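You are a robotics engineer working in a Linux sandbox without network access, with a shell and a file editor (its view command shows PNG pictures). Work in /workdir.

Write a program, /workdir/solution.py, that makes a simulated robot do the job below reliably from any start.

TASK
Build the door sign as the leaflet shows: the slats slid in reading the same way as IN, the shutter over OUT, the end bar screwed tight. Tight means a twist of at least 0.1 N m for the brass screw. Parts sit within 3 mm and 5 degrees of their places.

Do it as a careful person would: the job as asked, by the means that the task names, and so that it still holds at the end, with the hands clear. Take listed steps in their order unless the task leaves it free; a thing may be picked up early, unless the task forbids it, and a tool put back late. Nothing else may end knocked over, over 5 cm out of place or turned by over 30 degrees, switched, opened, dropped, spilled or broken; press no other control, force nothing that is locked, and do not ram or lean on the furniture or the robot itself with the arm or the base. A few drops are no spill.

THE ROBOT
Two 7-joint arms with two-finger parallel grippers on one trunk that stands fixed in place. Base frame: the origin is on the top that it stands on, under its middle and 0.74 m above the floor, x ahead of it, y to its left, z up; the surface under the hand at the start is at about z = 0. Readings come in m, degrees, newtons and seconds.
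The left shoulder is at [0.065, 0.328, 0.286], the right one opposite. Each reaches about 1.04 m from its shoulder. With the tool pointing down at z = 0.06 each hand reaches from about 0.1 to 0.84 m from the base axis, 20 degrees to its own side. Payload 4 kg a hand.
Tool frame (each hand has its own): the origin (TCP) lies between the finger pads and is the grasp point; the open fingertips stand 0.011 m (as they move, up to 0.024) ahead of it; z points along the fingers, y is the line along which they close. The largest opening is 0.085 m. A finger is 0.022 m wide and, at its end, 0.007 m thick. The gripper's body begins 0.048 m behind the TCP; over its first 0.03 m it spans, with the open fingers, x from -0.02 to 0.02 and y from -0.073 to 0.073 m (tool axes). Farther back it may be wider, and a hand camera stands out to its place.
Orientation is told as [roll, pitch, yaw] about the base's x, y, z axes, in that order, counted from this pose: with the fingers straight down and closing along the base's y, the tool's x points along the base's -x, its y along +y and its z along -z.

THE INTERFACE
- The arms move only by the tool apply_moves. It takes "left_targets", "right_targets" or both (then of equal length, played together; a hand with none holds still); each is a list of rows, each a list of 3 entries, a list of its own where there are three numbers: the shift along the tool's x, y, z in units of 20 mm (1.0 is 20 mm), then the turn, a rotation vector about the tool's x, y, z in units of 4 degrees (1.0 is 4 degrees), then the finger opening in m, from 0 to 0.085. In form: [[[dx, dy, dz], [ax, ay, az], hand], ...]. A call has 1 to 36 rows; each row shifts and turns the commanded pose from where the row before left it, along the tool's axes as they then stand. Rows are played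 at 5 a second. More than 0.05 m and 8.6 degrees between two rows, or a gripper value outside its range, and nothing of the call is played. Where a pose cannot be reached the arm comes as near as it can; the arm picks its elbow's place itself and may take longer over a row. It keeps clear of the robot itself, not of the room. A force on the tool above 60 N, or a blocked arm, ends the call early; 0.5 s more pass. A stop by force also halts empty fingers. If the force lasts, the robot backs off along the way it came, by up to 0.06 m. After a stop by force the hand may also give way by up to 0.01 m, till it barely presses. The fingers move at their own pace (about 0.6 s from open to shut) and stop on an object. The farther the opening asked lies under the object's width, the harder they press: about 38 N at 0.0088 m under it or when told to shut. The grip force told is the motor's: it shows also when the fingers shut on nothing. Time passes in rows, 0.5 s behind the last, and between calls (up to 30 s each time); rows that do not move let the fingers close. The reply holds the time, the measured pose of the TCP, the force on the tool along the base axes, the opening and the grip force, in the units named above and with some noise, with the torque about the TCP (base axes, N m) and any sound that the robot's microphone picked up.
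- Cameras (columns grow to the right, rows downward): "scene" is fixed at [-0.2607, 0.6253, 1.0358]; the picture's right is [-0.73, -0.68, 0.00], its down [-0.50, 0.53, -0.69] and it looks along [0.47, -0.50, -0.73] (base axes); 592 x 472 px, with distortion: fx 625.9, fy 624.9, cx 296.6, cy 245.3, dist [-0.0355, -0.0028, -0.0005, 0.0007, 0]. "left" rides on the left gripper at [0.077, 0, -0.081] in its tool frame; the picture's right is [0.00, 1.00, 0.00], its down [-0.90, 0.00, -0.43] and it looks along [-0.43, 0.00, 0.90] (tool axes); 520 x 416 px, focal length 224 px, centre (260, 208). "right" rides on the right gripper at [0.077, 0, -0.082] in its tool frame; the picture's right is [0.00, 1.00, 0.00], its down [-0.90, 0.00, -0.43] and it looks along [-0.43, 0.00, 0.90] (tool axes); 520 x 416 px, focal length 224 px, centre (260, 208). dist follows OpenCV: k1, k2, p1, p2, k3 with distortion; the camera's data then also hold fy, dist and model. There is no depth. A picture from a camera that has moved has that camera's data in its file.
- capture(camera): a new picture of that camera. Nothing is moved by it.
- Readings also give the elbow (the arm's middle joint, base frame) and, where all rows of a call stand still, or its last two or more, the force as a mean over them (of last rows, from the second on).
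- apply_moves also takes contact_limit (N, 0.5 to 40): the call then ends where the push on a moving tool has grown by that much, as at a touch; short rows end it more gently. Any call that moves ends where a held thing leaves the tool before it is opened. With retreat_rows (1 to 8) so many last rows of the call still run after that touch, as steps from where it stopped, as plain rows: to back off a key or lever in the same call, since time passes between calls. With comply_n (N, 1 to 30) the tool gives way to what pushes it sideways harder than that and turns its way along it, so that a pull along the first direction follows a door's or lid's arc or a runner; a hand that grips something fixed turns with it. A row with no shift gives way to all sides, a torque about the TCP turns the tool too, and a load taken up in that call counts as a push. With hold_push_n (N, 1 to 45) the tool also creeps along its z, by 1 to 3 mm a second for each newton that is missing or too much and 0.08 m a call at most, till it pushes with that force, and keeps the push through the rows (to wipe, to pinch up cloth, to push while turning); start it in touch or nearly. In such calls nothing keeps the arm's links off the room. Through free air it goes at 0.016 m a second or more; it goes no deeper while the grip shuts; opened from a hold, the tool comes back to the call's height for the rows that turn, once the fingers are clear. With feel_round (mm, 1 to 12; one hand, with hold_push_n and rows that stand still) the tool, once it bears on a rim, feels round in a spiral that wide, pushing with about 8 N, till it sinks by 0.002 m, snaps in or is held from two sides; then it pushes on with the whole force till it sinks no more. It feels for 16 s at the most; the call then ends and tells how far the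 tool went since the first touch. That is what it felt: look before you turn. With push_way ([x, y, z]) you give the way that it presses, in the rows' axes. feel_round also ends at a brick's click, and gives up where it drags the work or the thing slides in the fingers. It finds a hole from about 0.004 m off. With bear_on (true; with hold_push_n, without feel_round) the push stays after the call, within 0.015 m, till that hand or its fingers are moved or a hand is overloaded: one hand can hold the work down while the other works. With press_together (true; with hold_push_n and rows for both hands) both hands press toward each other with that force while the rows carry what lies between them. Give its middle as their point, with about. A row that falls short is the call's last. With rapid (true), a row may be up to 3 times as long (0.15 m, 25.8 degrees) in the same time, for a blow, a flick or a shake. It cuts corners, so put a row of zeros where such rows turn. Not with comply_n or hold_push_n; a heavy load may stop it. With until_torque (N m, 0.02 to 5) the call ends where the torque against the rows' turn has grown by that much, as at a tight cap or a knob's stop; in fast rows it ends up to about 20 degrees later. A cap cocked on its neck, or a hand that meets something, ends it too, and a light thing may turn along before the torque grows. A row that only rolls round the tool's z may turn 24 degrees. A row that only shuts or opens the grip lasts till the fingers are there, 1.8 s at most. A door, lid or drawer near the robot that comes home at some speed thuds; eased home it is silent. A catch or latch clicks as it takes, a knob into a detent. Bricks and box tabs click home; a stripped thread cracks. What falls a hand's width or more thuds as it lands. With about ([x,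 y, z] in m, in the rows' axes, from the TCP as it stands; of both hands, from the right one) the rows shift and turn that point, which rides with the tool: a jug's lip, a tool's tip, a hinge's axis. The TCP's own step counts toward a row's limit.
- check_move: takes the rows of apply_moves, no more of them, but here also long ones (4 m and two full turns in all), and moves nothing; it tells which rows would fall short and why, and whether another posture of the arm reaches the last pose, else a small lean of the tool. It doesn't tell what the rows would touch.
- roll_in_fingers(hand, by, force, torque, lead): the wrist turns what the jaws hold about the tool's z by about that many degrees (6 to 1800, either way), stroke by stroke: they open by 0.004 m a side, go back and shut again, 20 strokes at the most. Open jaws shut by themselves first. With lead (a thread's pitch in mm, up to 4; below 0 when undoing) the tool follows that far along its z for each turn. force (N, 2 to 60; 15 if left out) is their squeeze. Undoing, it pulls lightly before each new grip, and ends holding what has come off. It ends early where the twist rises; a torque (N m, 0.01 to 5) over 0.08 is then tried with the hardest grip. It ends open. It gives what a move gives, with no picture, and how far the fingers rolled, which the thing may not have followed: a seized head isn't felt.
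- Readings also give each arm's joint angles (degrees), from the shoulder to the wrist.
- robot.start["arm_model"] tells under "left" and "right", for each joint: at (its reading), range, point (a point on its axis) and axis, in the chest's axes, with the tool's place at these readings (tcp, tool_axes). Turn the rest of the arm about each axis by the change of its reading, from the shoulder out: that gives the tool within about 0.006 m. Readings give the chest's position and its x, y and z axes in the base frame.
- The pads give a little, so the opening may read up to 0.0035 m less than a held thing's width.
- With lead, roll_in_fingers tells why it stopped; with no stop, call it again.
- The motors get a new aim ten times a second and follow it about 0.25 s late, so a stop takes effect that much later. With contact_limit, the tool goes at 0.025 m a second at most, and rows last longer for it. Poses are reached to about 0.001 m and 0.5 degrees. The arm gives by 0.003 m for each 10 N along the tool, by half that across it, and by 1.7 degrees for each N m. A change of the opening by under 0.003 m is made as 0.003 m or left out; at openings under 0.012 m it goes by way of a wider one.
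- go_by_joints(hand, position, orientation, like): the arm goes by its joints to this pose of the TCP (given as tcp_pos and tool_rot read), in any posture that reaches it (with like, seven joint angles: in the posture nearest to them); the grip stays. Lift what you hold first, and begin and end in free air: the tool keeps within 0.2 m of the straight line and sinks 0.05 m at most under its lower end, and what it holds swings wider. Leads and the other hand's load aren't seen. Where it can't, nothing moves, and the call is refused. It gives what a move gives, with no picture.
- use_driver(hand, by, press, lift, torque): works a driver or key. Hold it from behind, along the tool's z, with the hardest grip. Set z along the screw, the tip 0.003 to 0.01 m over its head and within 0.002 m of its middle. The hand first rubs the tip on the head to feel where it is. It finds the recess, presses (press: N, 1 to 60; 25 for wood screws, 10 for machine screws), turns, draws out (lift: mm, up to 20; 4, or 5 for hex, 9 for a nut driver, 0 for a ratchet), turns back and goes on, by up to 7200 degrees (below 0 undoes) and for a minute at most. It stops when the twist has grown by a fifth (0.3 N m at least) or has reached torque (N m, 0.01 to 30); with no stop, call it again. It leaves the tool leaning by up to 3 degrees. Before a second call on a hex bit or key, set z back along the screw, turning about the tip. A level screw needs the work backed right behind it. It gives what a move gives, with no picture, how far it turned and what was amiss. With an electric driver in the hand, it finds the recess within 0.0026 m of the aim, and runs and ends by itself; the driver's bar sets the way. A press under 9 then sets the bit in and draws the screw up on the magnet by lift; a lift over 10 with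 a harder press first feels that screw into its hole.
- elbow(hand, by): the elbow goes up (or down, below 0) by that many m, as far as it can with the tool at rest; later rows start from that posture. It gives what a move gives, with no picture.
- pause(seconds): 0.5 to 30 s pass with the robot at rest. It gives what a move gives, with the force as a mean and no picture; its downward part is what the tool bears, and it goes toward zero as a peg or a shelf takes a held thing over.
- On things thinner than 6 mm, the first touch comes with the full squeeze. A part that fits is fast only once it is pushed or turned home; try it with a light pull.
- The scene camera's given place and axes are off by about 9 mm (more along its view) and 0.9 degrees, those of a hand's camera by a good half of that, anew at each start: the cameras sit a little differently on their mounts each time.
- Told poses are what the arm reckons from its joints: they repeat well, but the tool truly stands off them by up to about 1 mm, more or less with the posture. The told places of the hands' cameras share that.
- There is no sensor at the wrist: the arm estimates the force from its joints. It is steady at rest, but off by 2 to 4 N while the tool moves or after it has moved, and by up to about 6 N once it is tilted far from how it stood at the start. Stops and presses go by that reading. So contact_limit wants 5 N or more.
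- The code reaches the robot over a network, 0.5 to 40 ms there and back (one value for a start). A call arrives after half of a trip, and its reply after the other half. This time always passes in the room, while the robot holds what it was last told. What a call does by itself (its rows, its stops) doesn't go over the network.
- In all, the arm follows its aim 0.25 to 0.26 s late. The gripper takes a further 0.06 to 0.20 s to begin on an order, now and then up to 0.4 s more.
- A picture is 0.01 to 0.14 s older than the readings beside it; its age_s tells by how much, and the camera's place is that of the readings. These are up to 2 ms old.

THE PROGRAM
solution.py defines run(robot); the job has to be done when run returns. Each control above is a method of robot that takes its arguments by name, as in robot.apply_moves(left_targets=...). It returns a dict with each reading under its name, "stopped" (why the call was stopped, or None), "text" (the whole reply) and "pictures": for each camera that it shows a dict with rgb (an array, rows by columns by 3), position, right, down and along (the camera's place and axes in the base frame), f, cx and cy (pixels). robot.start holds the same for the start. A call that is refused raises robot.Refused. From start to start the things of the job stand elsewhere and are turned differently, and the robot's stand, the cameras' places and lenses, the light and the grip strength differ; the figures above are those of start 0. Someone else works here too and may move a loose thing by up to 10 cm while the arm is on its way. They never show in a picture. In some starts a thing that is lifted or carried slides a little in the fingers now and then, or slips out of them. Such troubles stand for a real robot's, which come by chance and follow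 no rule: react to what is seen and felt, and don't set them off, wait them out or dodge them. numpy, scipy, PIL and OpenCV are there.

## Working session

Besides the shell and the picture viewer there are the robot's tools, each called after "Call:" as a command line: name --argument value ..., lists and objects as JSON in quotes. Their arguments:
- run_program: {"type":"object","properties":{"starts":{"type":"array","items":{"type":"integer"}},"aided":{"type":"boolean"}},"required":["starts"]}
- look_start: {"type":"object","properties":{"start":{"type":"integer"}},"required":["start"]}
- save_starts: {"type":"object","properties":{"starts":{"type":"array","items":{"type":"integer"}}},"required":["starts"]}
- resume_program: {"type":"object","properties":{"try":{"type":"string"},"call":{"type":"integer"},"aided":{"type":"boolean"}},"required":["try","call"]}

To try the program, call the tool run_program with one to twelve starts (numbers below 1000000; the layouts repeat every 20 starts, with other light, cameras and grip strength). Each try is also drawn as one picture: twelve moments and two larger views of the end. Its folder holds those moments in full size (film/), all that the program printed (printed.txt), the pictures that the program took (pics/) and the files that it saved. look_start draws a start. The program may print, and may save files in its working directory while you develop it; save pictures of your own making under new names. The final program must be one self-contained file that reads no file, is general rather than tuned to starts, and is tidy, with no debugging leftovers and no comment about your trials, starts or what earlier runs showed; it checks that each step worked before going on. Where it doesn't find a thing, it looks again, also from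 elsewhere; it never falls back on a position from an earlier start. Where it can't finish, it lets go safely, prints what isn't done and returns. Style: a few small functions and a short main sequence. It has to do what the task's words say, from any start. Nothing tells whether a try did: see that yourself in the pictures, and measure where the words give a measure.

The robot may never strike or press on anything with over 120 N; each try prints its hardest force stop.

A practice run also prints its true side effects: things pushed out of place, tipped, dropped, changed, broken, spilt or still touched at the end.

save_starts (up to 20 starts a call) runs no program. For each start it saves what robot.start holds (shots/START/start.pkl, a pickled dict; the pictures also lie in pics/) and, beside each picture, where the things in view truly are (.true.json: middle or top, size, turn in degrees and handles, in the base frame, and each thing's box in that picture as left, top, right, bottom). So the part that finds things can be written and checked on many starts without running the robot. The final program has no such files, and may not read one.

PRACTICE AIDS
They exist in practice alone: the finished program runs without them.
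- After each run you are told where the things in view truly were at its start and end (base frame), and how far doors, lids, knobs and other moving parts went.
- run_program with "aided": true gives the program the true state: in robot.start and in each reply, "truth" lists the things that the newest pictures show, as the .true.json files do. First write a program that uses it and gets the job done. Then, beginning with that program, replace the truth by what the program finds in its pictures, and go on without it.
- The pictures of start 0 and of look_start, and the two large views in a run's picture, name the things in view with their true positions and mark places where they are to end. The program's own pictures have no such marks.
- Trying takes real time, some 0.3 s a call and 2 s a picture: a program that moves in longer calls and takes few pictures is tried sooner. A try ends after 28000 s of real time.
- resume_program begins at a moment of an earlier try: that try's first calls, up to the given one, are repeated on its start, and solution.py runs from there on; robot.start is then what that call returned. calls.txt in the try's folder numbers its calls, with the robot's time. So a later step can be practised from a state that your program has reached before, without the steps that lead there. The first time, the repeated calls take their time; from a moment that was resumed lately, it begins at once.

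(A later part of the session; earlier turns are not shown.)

```bash
cd /workdir; cat dev/p2_see.py
```

```text
def block(x0, x1, half, z0, z1, cut=0.0):
    """Corners of a block that is symmetric about y = 0, its upright edges cut off by `cut`."""
    plan = [(x0, half - cut), (x0 + cut, half), (x1 - cut, half), (x1, half - cut)]
    return np.array([(x, side * y, z) for x, y in plan for side in (1, -1) for z in (z0, z1)]) / 1000


def rod(x0, x1, radius):
    """Points round both ends of a cylinder along x."""
    turn = np.radians(np.arange(0, 360, 30))
    return np.array([(x, radius * np.cos(a), radius * np.sin(a)) for x in (x0, x1) for a in turn]) / 1000


# The ink of the slats' words, in cells of 2 x 3 mm.
FAMILY_DOCTOR = ("48754146203640155246355203762440146553034453025443356654353431575630",
                 "49733257512673367157256100496510057159483039486001117713840274683970",
                 "49853556732457456157256101179200057149483029585001007712840274697930",
                 "59613512654424246256256344268300157464145355136444127720353441683683")
MORNINGS_ONLY = ("26720352133331253321441132532530321332412434100343411530333521276254",
                 "16972793471175282471476241841684326710216842004920681685334911049671",
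                 "14597483560066295840424851841417926702742479105920592418934910107921",
                 "15354373153352272362420441742511622643735445111543632411634733516931")
# From the screw's own frame (origin in the head, x towards the tip) to where it lies or stands on the bench.
SCREW_LYING, SCREW_STANDING = frame(z=0.0052) @ pitch(8), frame(z=0.024) @ pitch(90)
SCREW_GRIP = np.linalg.inv(SCREW_LYING) @ frame(z=0.001) @ pointing(50) @ frame(0.011, 0, -fingertip(0.0104))
# Likewise for the screwdriver, whose frame is on the bench under its middle, x towards its tip.
DRIVER_TIP = frame(0.102, 0, 0.0155)
DRIVER_STANDING = pitch(90) @ np.linalg.inv(DRIVER_TIP)
DRIVER_GRIP = frame(-0.068, 0, 0.0155) @ pointing(55) @ frame(z=-0.014)

# One way for a thing to rest: its convex solids, the height of its top face, the turn after which it looks the same,
# the grips for fitting it and those that will do for shifting it.
Posture = namedtuple("Posture", "solids top symmetry grips spare_grips")


class Thing:
    """A part of the job: how it looks, how it is held, and what is known of its pose."""

    def __init__(self, name, colour, width, least, *postures, marks=(), text=None):
        self.name, self.colour, self.width, self.least, self.marks, self.text = name, colour, width, least, marks, text
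        self.postures, self.pose, self.fitted = postures, None, False
        self.assume(postures[0])

    def assume(self, posture):
        self.solids, self.top, self.symmetry, self.grips, self.spare_grips = self.posture = posture
        self.corners = np.vstack(self.solids)
        self.low, self.high = self.corners.min(0), self.corners.max(0)

    @property
    def raised(self):
        """Whether it lies on something other than the bench."""
        return self.pose[2, 3] > 0.001

    def box(self, margin=0.0):
        low, high = self.low * 1000 - margin * 1000, self.high * 1000 + margin * 1000
        return block(low[0], high[0], high[1], 0, self.high[2] * 1000)

    def rim(self):
        """Points round its plan, about 2 cm apart."""
        xs, ys = (np.linspace(self.low[i], self.high[i], int((self.high[i] - self.low[i]) / 0.02) + 2) for i in (0, 1))
        return np.array([(x, y, 0) for x in xs for y in ys if x in xs[[0, -1]] or y in ys[[0, -1]]])

    def distance(self, points):
        local = moved(np.linalg.inv(self.pose), points)[..., :2]
        return np.linalg.norm(local - np.clip(local, self.low[:2], self.high[:2]), axis=-1)


def from_above(width, tips, reach=0.0):
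    """Upright grips with the fingertips at a height: at the middle, and up to `reach` from it."""
    shifts = (0, 0.5, -0.5, 1, -1) if reach else (0,)
    return [frame(shift * reach, 0, tips + fingertip(width), yaw) @ pointing() for shift in shifts for yaw in (180, 0)]


def things():
    board = [block(-115, 115, 62, 0, 16), block(-105.3, 60, 58.9, 16, 21.8), block(-105.3, -99.3, 59, 16, 23.6)]
    marks = [("wood", block(82, 112, 58, 0, 0)), ("green", block(-15, 55, 9, 0, 0) - [0, TRACK, 0])]
    slat, shutter = ([block(-half, half, 15.4, 0, 3, 3), block(-half, half, 12.5, 3, 11, 2)] for half in (79.3, 39.5))
    slat = Posture(slat, 0.011, 360, from_above(0.025, 0.0042)[:1], from_above(0.025, 0.0042, 0.055))
    shutter = Posture(shutter + [block(-5, 5, 10.5, 11, 21)], 0.011, 180, from_above(0.025, 0.0042), from_above(0.025, 0.0042, 0.027))
    bar = Posture([block(-55.8, 55.8, 8.5, 0, 16)], 0.016, 180, from_above(0.017, 0.012), from_above(0.017, 0.009, 0.04))
    screw = [rod(-1.5, 2, 5), rod(2, 23, 2.5), rod(23, 24, 1.8)]
    askew = [frame(yaw=yaw) @ grip for yaw in (0, 20, -20) for grip in from_above(0.0104, 0.002)]
    lying = Posture([moved(SCREW_LYING, solid) for solid in screw], 0.004, 360, [SCREW_LYING @ SCREW_GRIP], askew)
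    round_head = [frame(yaw=yaw) @ SCREW_STANDING @ SCREW_GRIP for yaw in range(0, 360, 30)]
    standing = Posture([moved(SCREW_STANDING, solid) for solid in screw], 0.025, 1, round_head, round_head)
    handle = np.vstack([rod(-102, -101, 7), rod(-94, -55, 16), rod(-26, -25, 13.5)])
    driver = [solid + [0, 0, 0.0155] for solid in (handle, rod(-25, -4, 13.3), rod(-4, 100, 2.6))]
    across = [frame(x, 0, 0.0155, yaw) @ pointing(lean) @ frame(z=-0.013) for x in (-0.045, -0.06) for yaw in (0, 180) for lean in (0, 20, -20)]
    driver = Posture(driver, 0.017, 360, [DRIVER_GRIP], across)
    signs = [("red", block(-98, -85, 11, 0, 0)), ("red", block(-22, -6, 10, 0, 0)), ("solid", block(5, 95, 1.5, 0, 0))]
    return [Thing("board", "solid", 0.0463, 0.55, Posture(board, FACE, 360, from_above(0.0463, 0.0172, 0.044), []), marks=marks),
            Thing("name slat", "blue", 0.025, 0.66, slat, text=FAMILY_DOCTOR),
            Thing("hours slat", "yellow", 0.025, 0.66, slat, text=MORNINGS_ONLY),
            Thing("shutter", "grey", 0.025, 0.4, shutter),
            Thing("end bar", "grey", 0.017, 0.4, bar),
            Thing("screw", "brass", 0.0104, 0.4, lying, standing),
            Thing("screwdriver", "solid", 0.032, 0.3, driver, marks=signs)]


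def ramp(value, zero, one):
    return np.clip((value - zero) / (one - zero), 0, 1)


def fill(image, points, value=1):
    cv2.fillConvexPoly(image, cv2.convexHull(np.round(np.clip(points, -9999, 9999) * 8).astype(np.int32)), value, shift=3)


def sample(image, pixels):
    pixels = pixels.astype(np.float32)
    return cv2.remap(image, pixels[..., 0], pixels[..., 1], cv2.INTER_LINEAR)


class View:
    """A picture of a hand camera, with its geometry and its colours."""

    def __init__(self, arm, picture):
        self.arm, self.tool = arm, arm.pose
        self.axes = np.array([picture["right"], picture["down"], picture["along"]])
        self.focal, self.centre = picture["f"], np.array([picture["cx"], picture["cy"]]) - 0.5
        self.rgb = cv2.GaussianBlur(picture["rgb"].astype(np.float32), (0, 0), 0.7)
        self.clear = np.ones(self.rgb.shape[:2], np.float32)
        half, tip = arm.width / 2, fingertip(arm.width)
        knuckle = tip / 2 - 0.042
        pad = [(x, half + y, tip + z) for x in (-0.013, 0.014) for y, z in ((-0.003, 0.002), (0.011, 0.002), (0.018, -0.054), (-0.003, -0.054))]
        link = [(x, y, z) for x in (-0.02, 0.021) for y, z in ((half - 0.003, knuckle), (half + 0.029, knuckle), (half / 2 + 0.051, -0.055), (0.012, -0.05))]
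        for solid in (pad, link, block(-20, 21, 73, -78, -50)):
            for side in (1, -1):
                fill(self.clear, self.project(moved(self.tool, np.array(solid) * [1, side, 1])), 0)
        if arm.load:
            fill(self.clear, self.project(moved(self.tool @ arm.held, arm.load.corners)), 0)
        red, green, blue = np.log(self.rgb + 8).transpose(2, 0, 1)
        tints = np.array([red - blue, green - (red + blue) / 2, (red + green + blue) / 3])
        bench = (abs(tints[0] + 0.3) < 0.15) & (abs(tints[1] - 0.02) < 0.05) & (self.clear > 0)
        usual = np.median(tints[:, bench], axis=1) if bench.sum() > 500 else np.array([-0.3, 0.02, 4.7])
        warm, verdant, light = (tints - usual[:, None, None]).astype(np.float32)
        self.colours = {
            "light": light,
            "blue": ramp(warm, -0.12, -0.25),
            "yellow": ramp(warm, 0.7, 1.0) * ramp(verdant, 0.12, 0.22),
            "brass": ramp(warm, 0.25, 0.5) * ramp(verdant, -0.12, -0.04) * np.maximum(ramp(warm / 2 - light, 0.25, 0.45), ramp(warm, 0.7, 0.9)),
            "wood": ramp(warm, 0.5, 0.7) * ramp(abs(verdant + 0.04), 0.15, 0.08),
            "red": ramp(verdant, -0.12, -0.25) * ramp(warm, 0.6, 0.9),
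            "green": ramp(verdant, 0.15, 0.3) * ramp(warm, 0.7, 0.5),
            "grey": ramp(warm, 0.13, 0.22) * ramp(warm, 0.55, 0.45) * ramp(abs(verdant + 0.01), 0.08, 0.05) * ramp(light, -0.45, -0.25),
        }
        stain = ramp(warm, 0.75, 0.65) * ramp(abs(verdant - 0.075 * warm), 0.035, 0.02) * ramp(abs(light), 0.4, 0.3) * (warm > 0)
        self.colours["plain"] = ramp(np.hypot(warm, 2 * verdant), 0.22, 0.13)
        self.colours["solid"] = (1 - self.colours["plain"]) * (1 - stain)
        self.colours["bench"] = 1 - self.colours["solid"]

    def camera(self, mount=None):
        """The camera's place and axes, corrected for how it really sits on its mount."""
        mount = self.arm.mount if mount is None else mount
        return self.tool[:3, 3] + (self.arm.lever + mount[:3]) @ self.axes, Rotation.from_rotvec(mount[3:]).as_matrix() @ self.axes

    def project(self, points, mount=None):
        origin, axes = self.camera(mount)
        local = (points - origin) @ axes.T
        return local[..., :2] / np.maximum(local[..., 2:], 0.005) * self.focal + self.centre


def chart(views, colour, pose, xs, ys):
    """A colour's plan on the grid xs, ys in the plane of the pose; near views count most, unseen is 0."""
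    grid = moved(pose, np.stack([*np.meshgrid(xs, ys), np.zeros((len(ys), len(xs)))], -1))
    total, weights = 0.0, 1e-6
    for view in views:
        pixels = view.project(grid)
        weight = sample(view.clear, pixels) / ((grid - view.camera()[0]) ** 2).sum(-1) ** 2
        total, weights = total + weight * sample(view.colours[colour], pixels), weights + weight
    return (total / weights).astype(np.float32)


def search(views, thing, centre, radius, level=0.0, taken=()):
    """The best matches of the thing's plan view within the radius and off the places taken, as (score, pose)."""
    step = np.clip(radius / 120, 0.0008, 0.002) * (2 if thing.marks else 1)
    size = int((np.hypot(*np.maximum(thing.high, -thing.low)[:2]) + 0.014) / step)
    ticks = np.arange(-int(radius / step) - size, int(radius / step) + size + 1) * step
    parts = [(thing.colour, thing.solids)] + [(colour, [mark]) for colour, mark in thing.marks]
    bench, *layers = [chart(views, colour, frame(*centre, level + thing.top), ticks, ticks) for colour, _ in [("bench", 0)] + parts]
    if thing.text:
        layers[0] = cv2.morphologyEx(layers[0], cv2.MORPH_CLOSE, np.ones((int(0.008 / step) * 2 + 1,) * 2))
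    around = np.minimum(1 - layers[0], 1 if level else bench)
    for corners in taken:
        for layer, value in ((layers[0], 0), (around, 0.8)):
            fill(layer, (corners[:, :2] - centre - ticks[0]) / step, value)
    scores = []
    for yaw in range(0, 360, 6):
        masks = np.zeros((len(parts), 2 * size + 1, 2 * size + 1), np.float32)
        for mask, (_, solids) in zip(masks, parts):
            for points in solids:
                fill(mask, moved(frame(yaw=yaw), points)[:, :2] / step + size)
        gap = cv2.distanceTransform((1 - masks[0]).astype(np.uint8), cv2.DIST_L2, 3) * step
        ring = ((gap > 0.004) & (gap < 0.013)).astype(np.float32)
        apart, *inside = [cv2.matchTemplate(layer, mask / mask.sum(), cv2.TM_CCORR) for layer, mask in zip([around] + layers, [ring, *masks])]
        scores.append(np.mean(inside, 0) * apart**2)
    best, yaws, found = np.max(scores, 0), 6 * np.argmax(scores, 0), []
    for _ in range(4):
        row, column = np.unravel_index(best.argmax(), best.shape)
        found.append((best[row, column], frame(*(centre + ticks[[column + size, row + size]]), level, yaws[row, column])))
        cv2.circle(best, (int(column), int(row)), int(0.03 / step), -1, -1)
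    return found


def read(views, slat, pose):
    """The pose, turned round and shifted so that the slat's words match best, and how well they match."""
    letters, fits = cv2.resize(np.float32([list(row) for row in ("0" * 68, *slat.text, "0" * 68)]), (272, 36)), []
    for turned in (pose, pose @ frame(yaw=180)):
        ink = chart(views, "light", turned @ frame(z=slat.top), np.arange(-147.5, 148) / 2000, np.arange(25.5, -26, -1) / 2000)
        ink = (cv2.GaussianBlur(ink, (0, 0), 1.5) - cv2.blur(ink, (41, 105))) * (1 if slat.colour == "blue" else -1)
        _, match, _, (column, row) = cv2.minMaxLoc(cv2.matchTemplate(ink, letters, cv2.TM_CCOEFF_NORMED))
        fits.append((turned @ frame((column - 12) / 2000, (8 - row) / 2000) if match > slat.least else turned, match))
    return max(fits, key=lambda fit: fit[1])


def dark_spot(view, pose, radius=0.0033):
    """The middle of the round hole or screw head near the pose's origin, in the pose's frame, or None."""
    ticks, turns = np.arange(-0.0045, 0.0046, 0.00015), np.arange(24) * np.pi / 12
    middles = np.array([(x, y, 0) for x in ticks for y in ticks])
    inside, outside = (sample(view.colours["light"], view.project(moved(pose, middles[:, None] + ring * np.c_[np.cos(turns), np.sin(turns), 0 * turns])))
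                       for ring in (radius - 0.001, radius + 0.001))
    contrast = np.sort(outside - inside, axis=1)[:, :16].mean(1)
    return middles[contrast > 0.8 * contrast.max(), :2].mean(0) if contrast.max() > 0.2 else None


def outline(view, solids, pose):
    """Points on the silhouette of the solids, and its outward normals in the picture."""
    points, normals, cover = [], [], np.zeros_like(view.clear)
    for solid in solids:
        flat = view.project(moved(pose, solid))
        fill(cover, flat)
        hull = cv2.convexHull(flat.astype(np.float32), returnPoints=False)[:, 0]
        for i, j in zip(hull, np.roll(hull, -1)):
            along = flat[j] - flat[i]
            count = min(int(np.linalg.norm(along) / 2), 60)
            points += [solid[i] + (solid[j] - solid[i]) * (k + 0.5) / count for k in range(count)]
            normals += [np.array([along[1], -along[0]]) / np.linalg.norm(along)] * count
    points, normals = np.array(points), np.array(normals)
    free = sample(cover, (view.project(moved(pose, points)) + 2.5 * normals)[None])[0] < 0.5
    return points[free], normals[free]


def edges(view, thing, pose, span):
    """Where, within `span` pixels of the silhouette, the background's hue gives way to another."""
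    points, normals = outline(view, thing.solids, pose)
    pixels = view.project(moved(pose, points))
    steps = np.arange(-span - 2, span + 2.1, 0.25)
    probes = pixels[:, None] + steps[:, None] * normals[:, None]
    strip = sample(view.rgb, probes) + 8
    behind = strip[:, -6:].mean(1, keepdims=True)
    unlike = np.linalg.norm(np.cross(strip, behind), axis=2) / np.linalg.norm(behind, axis=2) / np.sqrt(np.linalg.norm(strip, axis=2))
    fall = unlike[:, :-8] - unlike[:, 8:]
    peak = (fall * np.linalg.norm(strip[:, :-8] - strip[:, 8:], axis=2) if span < 3 else fall).argmax(1)
    found = (fall.max(1) > 0.25) & (peak > 0) & (peak < fall.shape[1] - 1)
    if thing.marks:
        found &= sample(view.colours["wood"], probes)[:, -1] < 0.5
    visible = sample(view.clear, probes).min(1) > 0.9
    return points[visible], normals[visible], np.where(found, (pixels * normals).sum(1) + steps[4:-4][peak], np.nan)[visible]


def refine(views, thing, pose, raised=False, guesses=None):
    """Fits the pose to the silhouettes and tells what share of them agrees; the board's ends must agree by themselves.

    A raised thing's height and slope are fitted too. Given a guess for each view, so is the camera's mount.
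    """
    arm = views[0].arm
    scale = np.array([0.01, 0.01, 0.01 * raised, 10, 5 * raised, 1] + [0.005] * 3 + [0.01] * 3)[:12 if guesses else 6]
    for span in (10, 6, 3, 2) if thing.marks or raised else (6, 3, 2):
        found = [edges(view, thing, guesses[i] if guesses and span == 10 else pose, span) for i, view in enumerate(views)]

        def changed(change):
            return pose @ frame(*change[:4]) @ pitch(change[4]), arm.mount + change[6:] if guesses else None

        def gaps(change):
            trial, mount = changed(change)
            return np.concatenate([(view.project(moved(trial, points), mount) * normals).sum(1) + 0.6 * np.tanh(change[5]) - seen
                                   for view, (points, normals, seen) in zip(views, found)])

        change = scale * least_squares(lambda x: np.append(np.nan_to_num(gaps(x * scale)), 0.3 * x), np.zeros(len(scale)),
                                       loss="cauchy", f_scale=span / 5, max_nfev=15).x
        agrees, (pose, mount) = abs(gaps(change)) < 1, changed(change)
        if guesses:
            arm.mount = mount
    ends = agrees[np.concatenate([abs(points[:, 0]) > 0.114 for points, *_ in found])]
    return pose, min(agrees.sum() / max(len(agrees), 20), ends.mean() + 0.1 if len(ends) > 10 else 1)


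def fit(views, thing, pose, raised=False):
    """The thing's pose by its silhouette, its words and its hole, and how well the pictures bear that out."""
    pose, share = refine(views, thing, pose, raised)
    if thing.text:
        pose, match = read(views, thing, pose)
        return pose, max(share, match)
    middle = dark_spot(views[0], pose @ frame(z=thing.top)) if thing.name == "end bar" and len(views) == 1 else None
    return pose if middle is None else pose @ frame(middle[0]), share


def creep(before, after, thing, held):
    """By how many pixels the held thing's ends and middle have shifted between two pictures."""
    shifts = []
    for x in np.linspace(thing.low[0], thing.high[0], 5):
        strips = []
        for view, reach in ((before, 10), (after, 18)):
            spot = before.project(moved(before.tool @ held, [[x, -thing.width / 3, thing.top], [x, thing.width / 3, thing.top]]))
            pixels = np.linspace(*spot, 12)[None] + np.arange(-reach, reach, 0.25)[:, None, None] * [0, 1]
            strip = sample(np.log(view.rgb + 8), pixels)
            strips.append(np.sqrt(np.linalg.norm(strip[4:] - strip[:-4], axis=2) + 0.02))
        match = cv2.matchTemplate(strips[1], strips[0], cv2.TM_CCOEFF_NORMED)[:, 0]
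        shifts.append((match.argmax() / 4 - 8, match.max()))
    return np.array(shifts)


def screw_length(view):
    """How far along its axis the gripped screw seems to reach."""
    xs = np.arange(0.01, 0.034, 0.0002)
    shank = moved(view.tool @ np.linalg.inv(SCREW_GRIP), [[(x, y, 0) for x in xs] for y in (-0.001, 0, 0.001)])
    return xs[sample(view.colours["yellow"], view.project(shank)).mean(0) > 0.5].max(initial=0)


def driver_tip(view, expected):
    """Where the tip of the held screwdriver is, seen against the bench, if it is as high as expected."""
    corner = view.project(expected).round().astype(int) - (22, 25)
    patch = view.rgb[corner[1]:corner[1] + 60, corner[0]:corner[0] + 45]
    contrast = np.linalg.norm(np.log((patch + 8) / (median_filter(patch, (1, 19, 1)) + 8)), axis=2)
    _, labels, stats, _ = cv2.connectedComponentsWithStats((contrast > 0.3 * np.median(contrast.max(1)[30:])).astype(np.uint8))
    rows, columns = np.nonzero(labels == 1 + stats[1:, cv2.CC_STAT_HEIGHT].argmax())
    end = rows < rows.min() + 7
    pixel = corner + (np.average(columns[end], weights=contrast[rows[end], columns[end]]), rows.min())
    origin, axes = view.camera()
    ray = np.append((pixel - view.centre) / view.focal, 1) @ axes
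    return origin + ray * (expected[2] - origin[2]) / ray[2]
```

```bash
cd /workdir; cat dev/p3_bench.py dev/p4_hands.py
```

```text
# Balls (x, y, z, radius) in the tool's frame that stand for the camera, the knuckles, the body and the wrist.
HAND_SHAPE = np.array([(0.077, 0.03, -0.085, 0.025), (0.077, -0.03, -0.085, 0.025), (0, 0.025, -0.02, 0.016), (0, -0.025, -0.02, 0.016),
                       (0, 0.04, -0.055, 0.025), (0, -0.04, -0.055, 0.025), (0, 0, -0.11, 0.045), (0, 0, -0.2, 0.045), (0, 0, -0.31, 0.06)])
LANE = np.array([(x, y, 0) for x in np.arange(0.125, 0.24, 0.018) for y in np.arange(-0.02, 0.06, 0.018)])


class Bench:
    """Where the bench is free, and where something low or tall stands on it."""

    STEP = 0.004

    def __init__(self, views, things, arms):
        self.things, self.pillars = things, np.array([arm.base for arm in arms])
        self.corner, ticks = things[0].pose[:2, 3] - 0.7, np.arange(0, 1.4, self.STEP)
        taken, odd = (chart(views, colour, frame(*self.corner, 0.008), ticks, ticks) < 0.65 for colour in ("bench", "plain"))
        taken, odd = taken.astype(np.uint8), odd.astype(np.uint8)
        for thing in things:
            for layer in (taken, odd) if thing.pose is not None else ():
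                fill(layer, self.cells(moved(thing.pose, thing.box(0.012))), 0)
        tall = cv2.morphologyEx(odd, cv2.MORPH_OPEN, cv2.getStructuringElement(cv2.MORPH_ELLIPSE, (17, 17)))
        _, labels, stats, _ = cv2.connectedComponentsWithStats(taken | tall)
        taken = (taken | tall) * (stats[labels, cv2.CC_STAT_AREA] > 16)
        self.low, self.tall = ((cv2.distanceTransform(1 - layer, cv2.DIST_L2, 5) - cv2.distanceTransform(layer, cv2.DIST_L2, 5)) * self.STEP
                               for layer in (taken, tall))

    def cells(self, points):
        return (points[..., :2] - self.corner) / self.STEP

    def room(self, points, *ignored):
        """How far rows of points are from anything on the bench."""
        gaps = [thing.distance(points) for thing in self.things if thing.pose is not None and not thing.fitted and thing not in ignored]
        return np.min(gaps + [sample(self.low, self.cells(points))], 0)

    def headroom(self, points):
        """How far rows of points are from tall things, which mostly lean away, and from the robot's pillars."""
        pillars = np.linalg.norm(points[..., None, :2] - self.pillars, axis=-1).min(-1) - 0.05
        post = np.linalg.norm(points[..., :2], axis=-1) - np.interp(points[..., 2], (0.07, 0.13), (0.05, 0.03))
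        return np.min([sample(self.tall, self.cells(points)) + 0.3 * points[..., 2], pillars, post], 0)

    def effort(self, arm, tool, thing):
        """How awkward it is to hold the thing with the tool at this pose: below 1 it is easy."""
        strain = arm.strain(tool, frame(z=0.06) @ tool)
        if np.isinf(strain):
            return strain
        tips = [(x, side * (thing.width / 2 + 0.009), 0.016, 0.005) for x in (-0.006, 0.006) for side in (1, -1)]
        balls = np.vstack([HAND_SHAPE, tips])
        points = moved(tool, balls[None, :, :3])
        low = np.where(points[..., 2] - balls[:, 3] < 0.02, self.room(points, thing), 1)
        gap = (np.minimum(self.headroom(points), low) - balls[:, 3]).min()
        return strain + 100 * max(0.0, 0.008 - gap) + 500 * max(0.0, -gap)

    def route(self, arm, goal):
        """The bow of a sweep that keeps off tall things and takes a load over few others; also whether those are high."""
        start, end, board, bar, options = arm.polar(arm.aim), arm.polar(goal), self.things[0], self.things[4], []
        shallow = [thing for thing in self.things if thing.pose is not None and thing.high[2] < 0.017 and not thing.raised]
        for out, aside, early in product((0, -0.05, 0.05, -0.1, 0.1, -0.16, 0.16), (0, -8, 8, -16, 16, -28, 28), (0, -0.25, 0.25)):
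            bow = np.array([out, aside, 0, early * (end - start)[3], 0])
            poses = arm.sweep(goal, 0.04, bow)
            radii = np.linalg.norm(poses[:, :2, 3] - arm.base, axis=1)
            tight = np.maximum(0.015 + HAND_SHAPE[:, 3] - self.headroom(moved(poses, HAND_SHAPE[:, :3])), 0).max(1)
            cost, high = 100 * tight.sum() + 1000 * (radii.min() < min(0.25, start[0], end[0]) - 0.001 or radii.max() > 0.73), False
            if arm.load:
                rim = moved(poses @ arm.held, arm.load.rim())
                tracks = (board.distance(rim) < 0.008) & (moved(np.linalg.inv(board.pose), rim)[..., 0] < (0.083 if bar.fitted else 0.064))
                high = (tracks | (self.room(rim, arm.load, board, *shallow) < 0.005)).any()
                over = tracks.any(1).sum() * 2 + (self.room(rim, arm.load, board) < 0.008).any(1).sum() + (board.distance(rim) < 0).any(1).sum()
                cost += 2 * over + 5 * high + 500 * np.maximum(0.01 - self.headroom(rim), 0).max(1).sum()
            if cost == 0 and not options:
                return bow, high
            options.append((cost + len(poses) + 10 * abs(out) + abs(aside) / 20 + abs(early), bow, high))
        return min(options, key=lambda option: option[0])[1:]

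    def spots(self, thing):
        """Poses in front of the robot where the thing could lie with room round it, nearest first."""
        board, ticks = self.things[0], np.arange(-0.39, 0.4, 0.03)
        poses = np.array([frame(*board.pose[:2, 3] + (x, y), 0, yaw) for x in ticks for y in ticks for yaw in range(0, 360, 30)])
        room = self.room(moved(poses, thing.rim()), thing).min(1)
        lane = np.linalg.norm(poses[:, None, :2, 3] - moved(board.pose, LANE)[:, :2], axis=-1).min(1) * (1 if thing.top > 0.012 else np.inf)
        rank = np.linalg.norm(poses[:, :2, 3] - thing.pose[:2, 3], axis=1) - 5 * np.minimum(room, 0.05) - 3 * np.minimum(lane, 0.08)
        return [poses[i] for i in np.argsort(rank) if room[i] > 0.02 and poses[i, 0, 3] > 0.12]

    def board_moves(self, arms):
        """Shifts and turns of the board, the best first, after which slats can be slid in and an arm reaches everything."""
        board, ticks = self.things[0], np.arange(-0.24, 0.25, 0.02)
        moves = np.array([(x, y, 0, turn) for x in ticks for y in ticks for turn in range(-180, 180, 15)])
        cost = np.hypot(np.linalg.norm(moves[:, :2], axis=1), moves[:, 3] / 600)
        cost += 0.05 * (cost > 0.001)
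        allowed = np.minimum(self.room(moved(board.pose, board.rim()[None]), board), 0.012)
        for share in np.linspace(0.1, 1, 10):
            poses = board.pose @ np.array([frame(*move * share) for move in moves])
            cost += 20 * np.maximum(allowed - self.room(moved(poses, board.rim()), board), 0).max(1)
        flat = [thing for thing in self.things if thing.high[2] < 0.013]
        cost += 100 * np.maximum(0.01 - self.room(moved(poses, LANE), board, *flat).min(1), 0)
        work = moved(poses, [(x, y, 0.1) for x, y in ((-0.01, -TRACK), (HOLE, 0), (0.15, TRACK), (0.21, 0), (0.21, TRACK))])
        cost += 20 * np.maximum(0.1 - self.headroom(work).min(1), 0)
        reach = []
        for arm in arms:
            out = work[..., :2] - arm.base
            radii = np.linalg.norm(out, axis=-1)
            facing_base = (out * poses[:, None, :2, 0]).sum(-1) / radii
            reach.append(20 * np.maximum(abs(radii - 0.475) - 0.213, 0).max(1) + np.maximum(facing_base[:, 2:] - 0.8, 0).max(1))
        cost += np.min(reach, 0)
        return moves[np.argsort(cost)], np.sort(cost)


class Hands:
    """Finding, picking up, carrying and putting down the things of the job."""

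    SURVEY = 0.33

    def __init__(self, robot):
        self.robot, self.things = robot, things()
        self.board = self.things[0]
        self.arms = [Arm(robot, "left"), Arm(robot, "right")]
        self.bench = None

    def look(self, arm):
        return View(arm, self.robot.capture(camera=arm.side)["pictures"][arm.side])

    def reach(self, arm, goal, opening=0.085):
        """Takes the empty hand to the goal, the other arm out of the way."""
        for other in self.arms:
            if other is not arm:
                other.park()
        arm.unpark(goal)
        arm.rise(0.1 if arm.adrift else min(goal[2, 3], 0.1))
        arm.anchor()
        arm.opening = opening
        return arm.travel(goal, self.bench.route(arm, goal)[0]) if self.bench else arm.travel(goal)

    def easiest(self, poses, thing=None):
        """The arm and the tool pose that are least awkward, and how awkward they are."""
        options = [(arm, pose, self.bench.effort(arm, pose, thing or self.board)) for arm in self.arms for pose in poses]
        return min(options, key=lambda option: option[2] + 1.2 * option[0].parked)

    def plausible(self, thing, pose, level):
        """Whether a thing can be there: away from the leaflet's drawings and, if raised, resting on something."""
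        rim = moved(pose, thing.rim()[None])
        if self.bench is None or thing is self.board:
            return True
        return self.bench.headroom(rim).min() > 0 and (not level or (pose[2, 3] > 0.003 and self.bench.room(rim, thing).min() < 0.005))

    def locate(self, views, thing, centre, radius, least=0.3, fallen=False):
        """Updates the thing's pose from the pictures; tells whether it was there. A fallen one may rest in any way."""
        others = [other for other in self.things if other is not thing and other.pose is not None]
        fits = [(least, None, thing.posture)]
        for posture, level in product(thing.postures, (0.0, FACE)) if fallen else [(thing.posture, 0.0)]:
            thing.assume(posture)
            taken = [moved(other.pose, other.solids[1] if level and other is self.board else other.box(0.004))
                     for other in others if not (level and thing.text)]
            for score, rough in search(views, thing, centre, radius, level, taken)[:3]:
                for turned in (rough, rough @ frame(0.022, yaw=180)) if thing.top < 0.005 else (rough,):
                    if score > least and self.plausible(thing, turned, 0.0):
                        pose, share = fit(views, thing, turned, level > 0)
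                        fits.append((score * share * self.plausible(thing, pose, level), pose, posture))
        _, pose, posture = max(fits, key=lambda option: option[0])
        thing.assume(posture)
        if pose is not None:
            turn = 0 if thing.pose is None else wrap(heading(thing.pose) - heading(pose))
            thing.pose = pose @ frame(yaw=round(turn / thing.symmetry) * thing.symmetry)
        return pose is not None

    def confirm(self, view, thing):
        """Refines the thing's pose where it still lies about as expected."""
        pose, share = fit([view], thing, thing.pose)
        if share > thing.least:
            thing.pose = pose
        return share > thing.least

    def look_round(self, arm, radius, azimuth, height):
        views = []
        for twist in (0, 60, 120):
            pose = arm.at(radius, azimuth, height, twist * arm.sign)
            if self.bench is None or self.bench.effort(arm, pose, self.board) < 2 and self.reach(arm, pose):
                arm.travel(pose)
                views.append(self.look(arm))
        return views

    def survey(self):
        """Finds the board and the parts, and maps the bench."""
        for arm in self.arms:
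            arm.untangle()
        views = [view for arm in self.arms for view in self.look_round(arm, *arm.polar(arm.aim)[:2], self.SURVEY)]
        spare = [(arm, azimuth * arm.sign) for azimuth in (-55, -10) for arm in self.arms]
        while not self.locate(views, self.board, np.array([0.3, 0.0]), 0.85, 0.15):
            if not spare:
                raise Unfinished("the board is not to be found")
            arm, azimuth = spare.pop(0)
            self.reach(arm, arm.at(0.3, azimuth, self.SURVEY, 0))
            views += self.look_round(arm, 0.3, azimuth, self.SURVEY)
        self.bench = Bench(views, self.things, self.arms)
        for arm in self.arms:
            arm.park()
        self.arms = [arm for arm in self.arms if arm.polar(self.board.pose)[0] < 0.85]
        views = [view for view in views if view.arm in self.arms] + [view for arm in self.arms for view in self.calibrate(arm)]
        for thing in self.things[1:]:
            if not self.locate(views, thing, self.board.pose[:2, 3], 0.55, 0.1):
                self.find(thing)
        self.bench = Bench(views, self.things, self.arms)

    def calibrate(self, arm):
        """Learns how the camera sits on the hand from views of the board."""
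        for _ in range(3):
            radius, azimuth = arm.polar(self.board.pose)[:2]
            radius, views = np.clip(radius, 0.28, 0.64), []
            for aside, height, twist in ((0.13, 0.22, 0), (0.03, 0.1, 120), (0, 0.08, 0), (-0.03, 0.1, -120), (-0.13, 0.22, 0)):
                poses = [arm.at(radius, azimuth + np.degrees(aside / radius) * arm.sign, height, t) for t in range(-120, 121, 20)]
                self.reach(arm, min(poses, key=lambda pose: self.bench.effort(arm, pose, self.board) + abs(arm.polar(pose)[3] - twist) / 100))
                views.append(self.look(arm))
            guesses = [self.board.pose for view in views if self.locate([view], self.board, self.board.pose[:2, 3], 0.15, 0.05)]
            if len(guesses) == len(views):
                pose, share = refine(views, self.board, guesses[2], guesses=guesses)
                if share > 0.65:
                    self.board.pose = pose
                    return views
                arm.mount = np.zeros(6)
        raise Unfinished("the " + arm.side + " camera does not agree with the board")

    def find(self, thing):
        """Searches the bench from several places, beginning where the thing was last."""
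        last = (self.board if thing.pose is None else thing).pose[:2, 3]
        spots = sorted((last + (x, y) for x in np.arange(-0.4, 0.5, 0.1) for y in np.arange(-0.4, 0.5, 0.1)), key=lambda s: np.linalg.norm(s - last))
        seen = []
        for spot in spots:
            if any(np.linalg.norm(spot - other) < 0.03 + 0.5 * np.linalg.norm(spot - last) for other in seen):
                continue
            arm, pose, effort = self.easiest([frame(*spot, 0.2, yaw) @ pointing() for yaw in range(0, 360, 45)], thing)
            views = self.look_round(arm, *arm.polar(pose)[:3]) if effort < 2 else []
            if views:
                seen.append(spot)
                if thing is not self.board:
                    self.follow(views)
                if self.locate(views, thing, spot, 0.25, 0.22, thing is not self.board):
                    return
        raise Unfinished("the " + thing.name + " is not to be found")

    def pick(self, arm, thing, grip):
        """Takes hold of the thing; False if it has moved or was missed, with its pose brought up to date."""
        expected = thing.pose
        if self.reach(arm, frame(z=0.085) @ expected @ grip, 0.06):
            view = self.look(arm)
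            if (thing.raised or self.locate([view], thing, expected[:2, 3], 0.13)) and self.confirm(view, thing):
                if np.linalg.norm((thing.pose - expected)[:2, 3]) > 0.015 or thing.pose[:2, 0] @ expected[:2, 0] < 0.9:
                    return False
                if self.close_on(arm, thing, grip):
                    return True
        arm.rise(0.1)
        self.find(thing)
        return False

    def close_on(self, arm, thing, grip):
        arm.opening = thing.width + 0.014
        arm.slide(frame(z=0.028) @ thing.pose @ grip)
        if not (self.confirm(self.look(arm), thing) and (arm.slide(thing.pose @ grip, 0.005, contact_limit=8) or thing.raised)):
            return False
        if arm.stopped:
            arm.slide(frame(z=0.001) @ arm.aim)
        arm.grip(0.0)
        if abs(arm.width - thing.width + 0.0005) > (0.008 if thing.raised else 0.0025):
            arm.grip(thing.width + 0.014)
            return False
        arm.reference, thing.pose = self.look(arm), arm.squared(thing.pose, grip)
        self.confirm(arm.reference, thing)
        arm.load, arm.held = thing, np.linalg.inv(arm.pose) @ arm.squared(thing.pose, grip)
        return True

    def carry(self, arm, goal):
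        """Takes the load gently over the goal, the tool upright; False if it was dropped on the way."""
        radius, azimuth, height, twist, _ = arm.polar(arm.tool_for(goal))
        over = arm.at(np.clip(radius, 0.25, 0.71), azimuth, height, twist)
        bow, high = self.bench.route(arm, over)
        height = max(0.038 if high else 0.026, 0.01 + arm.load.raised * moved(arm.load.pose, arm.load.corners)[:, 2].max())
        if arm.slide(arm.lifted(arm.aim, height), 0.008):
            arm.play([arm.lifted(pose, height) for pose in [*arm.sweep(over, 0.025, bow), over]])
        return not self.dropped(arm)

    def dropped(self, arm):
        thing = arm.load
        if arm.width > thing.width - 0.003 and "left the tool" not in str(arm.stopped):
            return False
        thing.pose = frame(*arm.pose[:2, 3], 0, heading(thing.pose))
        arm.rise(0.1)
        arm.load = None
        self.find(thing)
        return True

    def steady(self, arm, view):
        """Whether the load sits in the fingers as it did when it was gripped."""
        if arm.load.name == "screwdriver":
            return True
        if arm.load.name == "screw":
            return abs(screw_length(view) - screw_length(arm.reference)) < 0.0011
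        shifted = [abs(shift) > 0.9 for shift, match in creep(arm.reference, view, arm.load, arm.held) if match > 0.8]
        return sum(shifted) < min(2, len(shifted))

    def lower(self, arm, spot):
        """Sets the load down at the spot that it hangs over."""
        if arm.slide(frame(z=0.022) @ arm.tool_for(spot), 0.02):
            arm.slide(frame(z=0.0003) @ arm.tool_for(spot), 0.005, contact_limit=6)
        if not self.dropped(arm):
            arm.load.pose = spot
            arm.release()
            arm.rise(0.1)

    def put_aside(self, arm):
        grip = np.linalg.inv(arm.held)
        spot = min(self.bench.spots(arm.load)[:300], key=lambda spot: max(self.bench.effort(arm, spot @ grip, arm.load), 0.5))
        if self.carry(arm, spot):
            self.lower(arm, spot)

    def plan(self, thing, pose, goals):
        """The least awkward way to take the thing from the pose to one of the goals: effort, arm, grip, goal."""
        options = []
        for arm in self.arms:
            takes, puts = ([(self.bench.effort(arm, base @ tool, thing), arm.polar(base @ tool)[3], tool) for tool in tools]
                           for base, tools in ((pose, thing.grips), (self.board.pose, goals)))
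            options += [(take[0] + put[0] + abs(take[1] - put[1]) / 1000 + 0.2 * arm.parked, arm, take[2], put[2]) for take in takes for put in puts]
        return min(options, key=lambda option: option[0])

    def detour(self, thing, goals):
        """The least awkward way to lay the thing where it can be taken to a goal with ease: effort, arm, grip, spot."""
        takes = [(self.bench.effort(arm, thing.pose @ grip, thing) + 0.2 * arm.parked + 5 * abs(grip[0, 3]), arm, grip)
                 for arm in self.arms for grip in thing.spare_grips]
        best = (np.inf, None, None, None)
        for spot in self.bench.spots(thing)[:800]:
            onward = self.plan(thing, spot, goals)[0]
            for take, arm, grip in takes:
                if take + onward < best[0] - 0.3:
                    effort = take + onward + self.bench.effort(arm, spot @ grip, thing)
                    best = (effort, arm, grip, spot) if effort < best[0] - 0.3 else best
            if best[0] < 0.7 + min(take[0] for take in takes):
                break
        return best

    def fetch(self, thing, goals, hole_level=None):
        """Brings the thing near one of the tool's goals, given in the board's frame; returns the arm and the thing's place."""
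        for _ in range(16):
            effort, arm, grip, goal = self.plan(thing, thing.pose, goals)
            effort = np.inf if thing.raised else effort
            detour = self.detour(thing, goals) if effort > 2 else (np.inf,)
            if min(effort, detour[0]) > 6:
                break
            if detour[0] + 1 < effort:
                _, arm, grip, spot = detour
                if self.pick(arm, thing, grip) and self.carry(arm, spot):
                    self.lower(arm, spot)
            elif self.pick(arm, thing, grip) and self.carry(arm, self.board.pose @ frame(0.02) @ goal @ arm.held):
                view = self.look(arm)
                there = self.confirm(view, self.board)
                if there and self.steady(arm, view):
                    middle = dark_spot(view, self.board.pose @ frame(HOLE, 0, hole_level)) if hole_level else None
                    self.board.pose = self.board.pose @ frame(*() if middle is None else middle)
                    return arm, goal @ np.linalg.inv(grip)
                if not there:
                    self.locate([view], self.board, self.board.pose[:2, 3], 0.13, 0.15)
                self.put_aside(arm)
                if not there:
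                    self.inspect(HOLE, 0)
                    self.clear_lane()
        raise Unfinished("the " + thing.name + " could not be brought to the board")

    def inspect(self, x, y):
        """Looks straight down on a point of the board and brings the board's pose up to date."""
        for _ in range(3):
            before = self.board.pose
            arm, pose, _ = self.easiest([before @ frame(x, y, 0.125, yaw) @ frame(-0.077) @ pointing() for yaw in (180, 135, 225, 90, 270, 45, 315, 0)])
            self.reach(arm, pose)
            view = self.look(arm)
            if not self.follow([view]):
                self.find(self.board)
            if np.linalg.norm(moved(before, [x, y, 0]) - moved(self.board.pose, [x, y, 0])) < 0.02:
                return view
        raise Unfinished("the board keeps moving")

    def follow(self, views):
        """Follows the board where it has been pushed along or turned a little."""
        starts = [frame(shift) for shift in (0, -0.008, -0.016, -0.024, -0.032)] + [frame(HOLE, yaw=turn) @ frame(-HOLE) for turn in (-6, -12, -18)]
        pose, share = max((refine(views, self.board, self.board.pose @ start) for start in starts), key=lambda fit: fit[1])
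        if share > 0.55:
            self.board.pose = pose
        return share > 0.55

    def feel(self, highest):
        """The height of what lies at the board's hole, felt with the shut fingers."""
        arm, pose, _ = self.easiest([self.board.pose @ frame(HOLE, 0, fingertip(0), yaw) @ pointing() for yaw in (90, -90)])
        self.reach(arm, frame(z=0.05) @ pose, 0.0)
        arm.slide(frame(z=highest + 0.003) @ pose, 0.015)
        arm.slide(frame(z=BAR_TOP - 0.004) @ pose, 0.002, contact_limit=6)
        height = arm.pose[2, 3] - fingertip(0)
        arm.rise(0.07)
        return height

    def clear_lane(self):
        """Drags the board by its inner rails where there is no room or reach to slide the slats in."""
        board = self.board
        for _ in range(0 if any(thing.fitted for thing in self.things) else 6):
            moves, costs = self.bench.board_moves(self.arms)
            if any(cost < costs[0] + 0.06 and abs(move).max() < 1e-6 for move, cost in zip(moves, costs)):
                return
            for move in moves[:100]:
                path = [board.pose @ frame(*move * share) for share in np.linspace(0, 1, int(max(np.hypot(*move[:2]) / 0.01, abs(move[3]) / 3)) + 2)]
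                options = [(max(self.bench.effort(arm, pose @ grip, board) for pose in path) + 5 * abs(grip[0, 3]), arm, grip)
                           for arm in self.arms for grip in board.grips]
                effort, arm, grip = min(options, key=lambda option: option[0])
                if effort < 2:
                    break
            else:
                return
            if self.pick(arm, board, grip):
                arm.play([arm.tool_for(pose) for pose in path[1:] + path[-1:]])
                board.pose = frame(*(arm.pose @ arm.held)[:2, 3], 0, heading(arm.pose @ arm.held))
                arm.release()
                self.inspect(0, 0)
                if np.linalg.norm((board.pose - path[-1])[:2, 3]) < 0.008:
                    return

    def withdraw(self):
        """Lays down whatever is held and takes the arms clear of the work."""
        for arm in self.arms:
            try:
                if arm.load:
                    self.put_aside(arm)
                arm.park()
            except (Unfinished, self.robot.Refused) as reason:
                print(f"The {arm.side} arm stays where it is: {reason}.")
```

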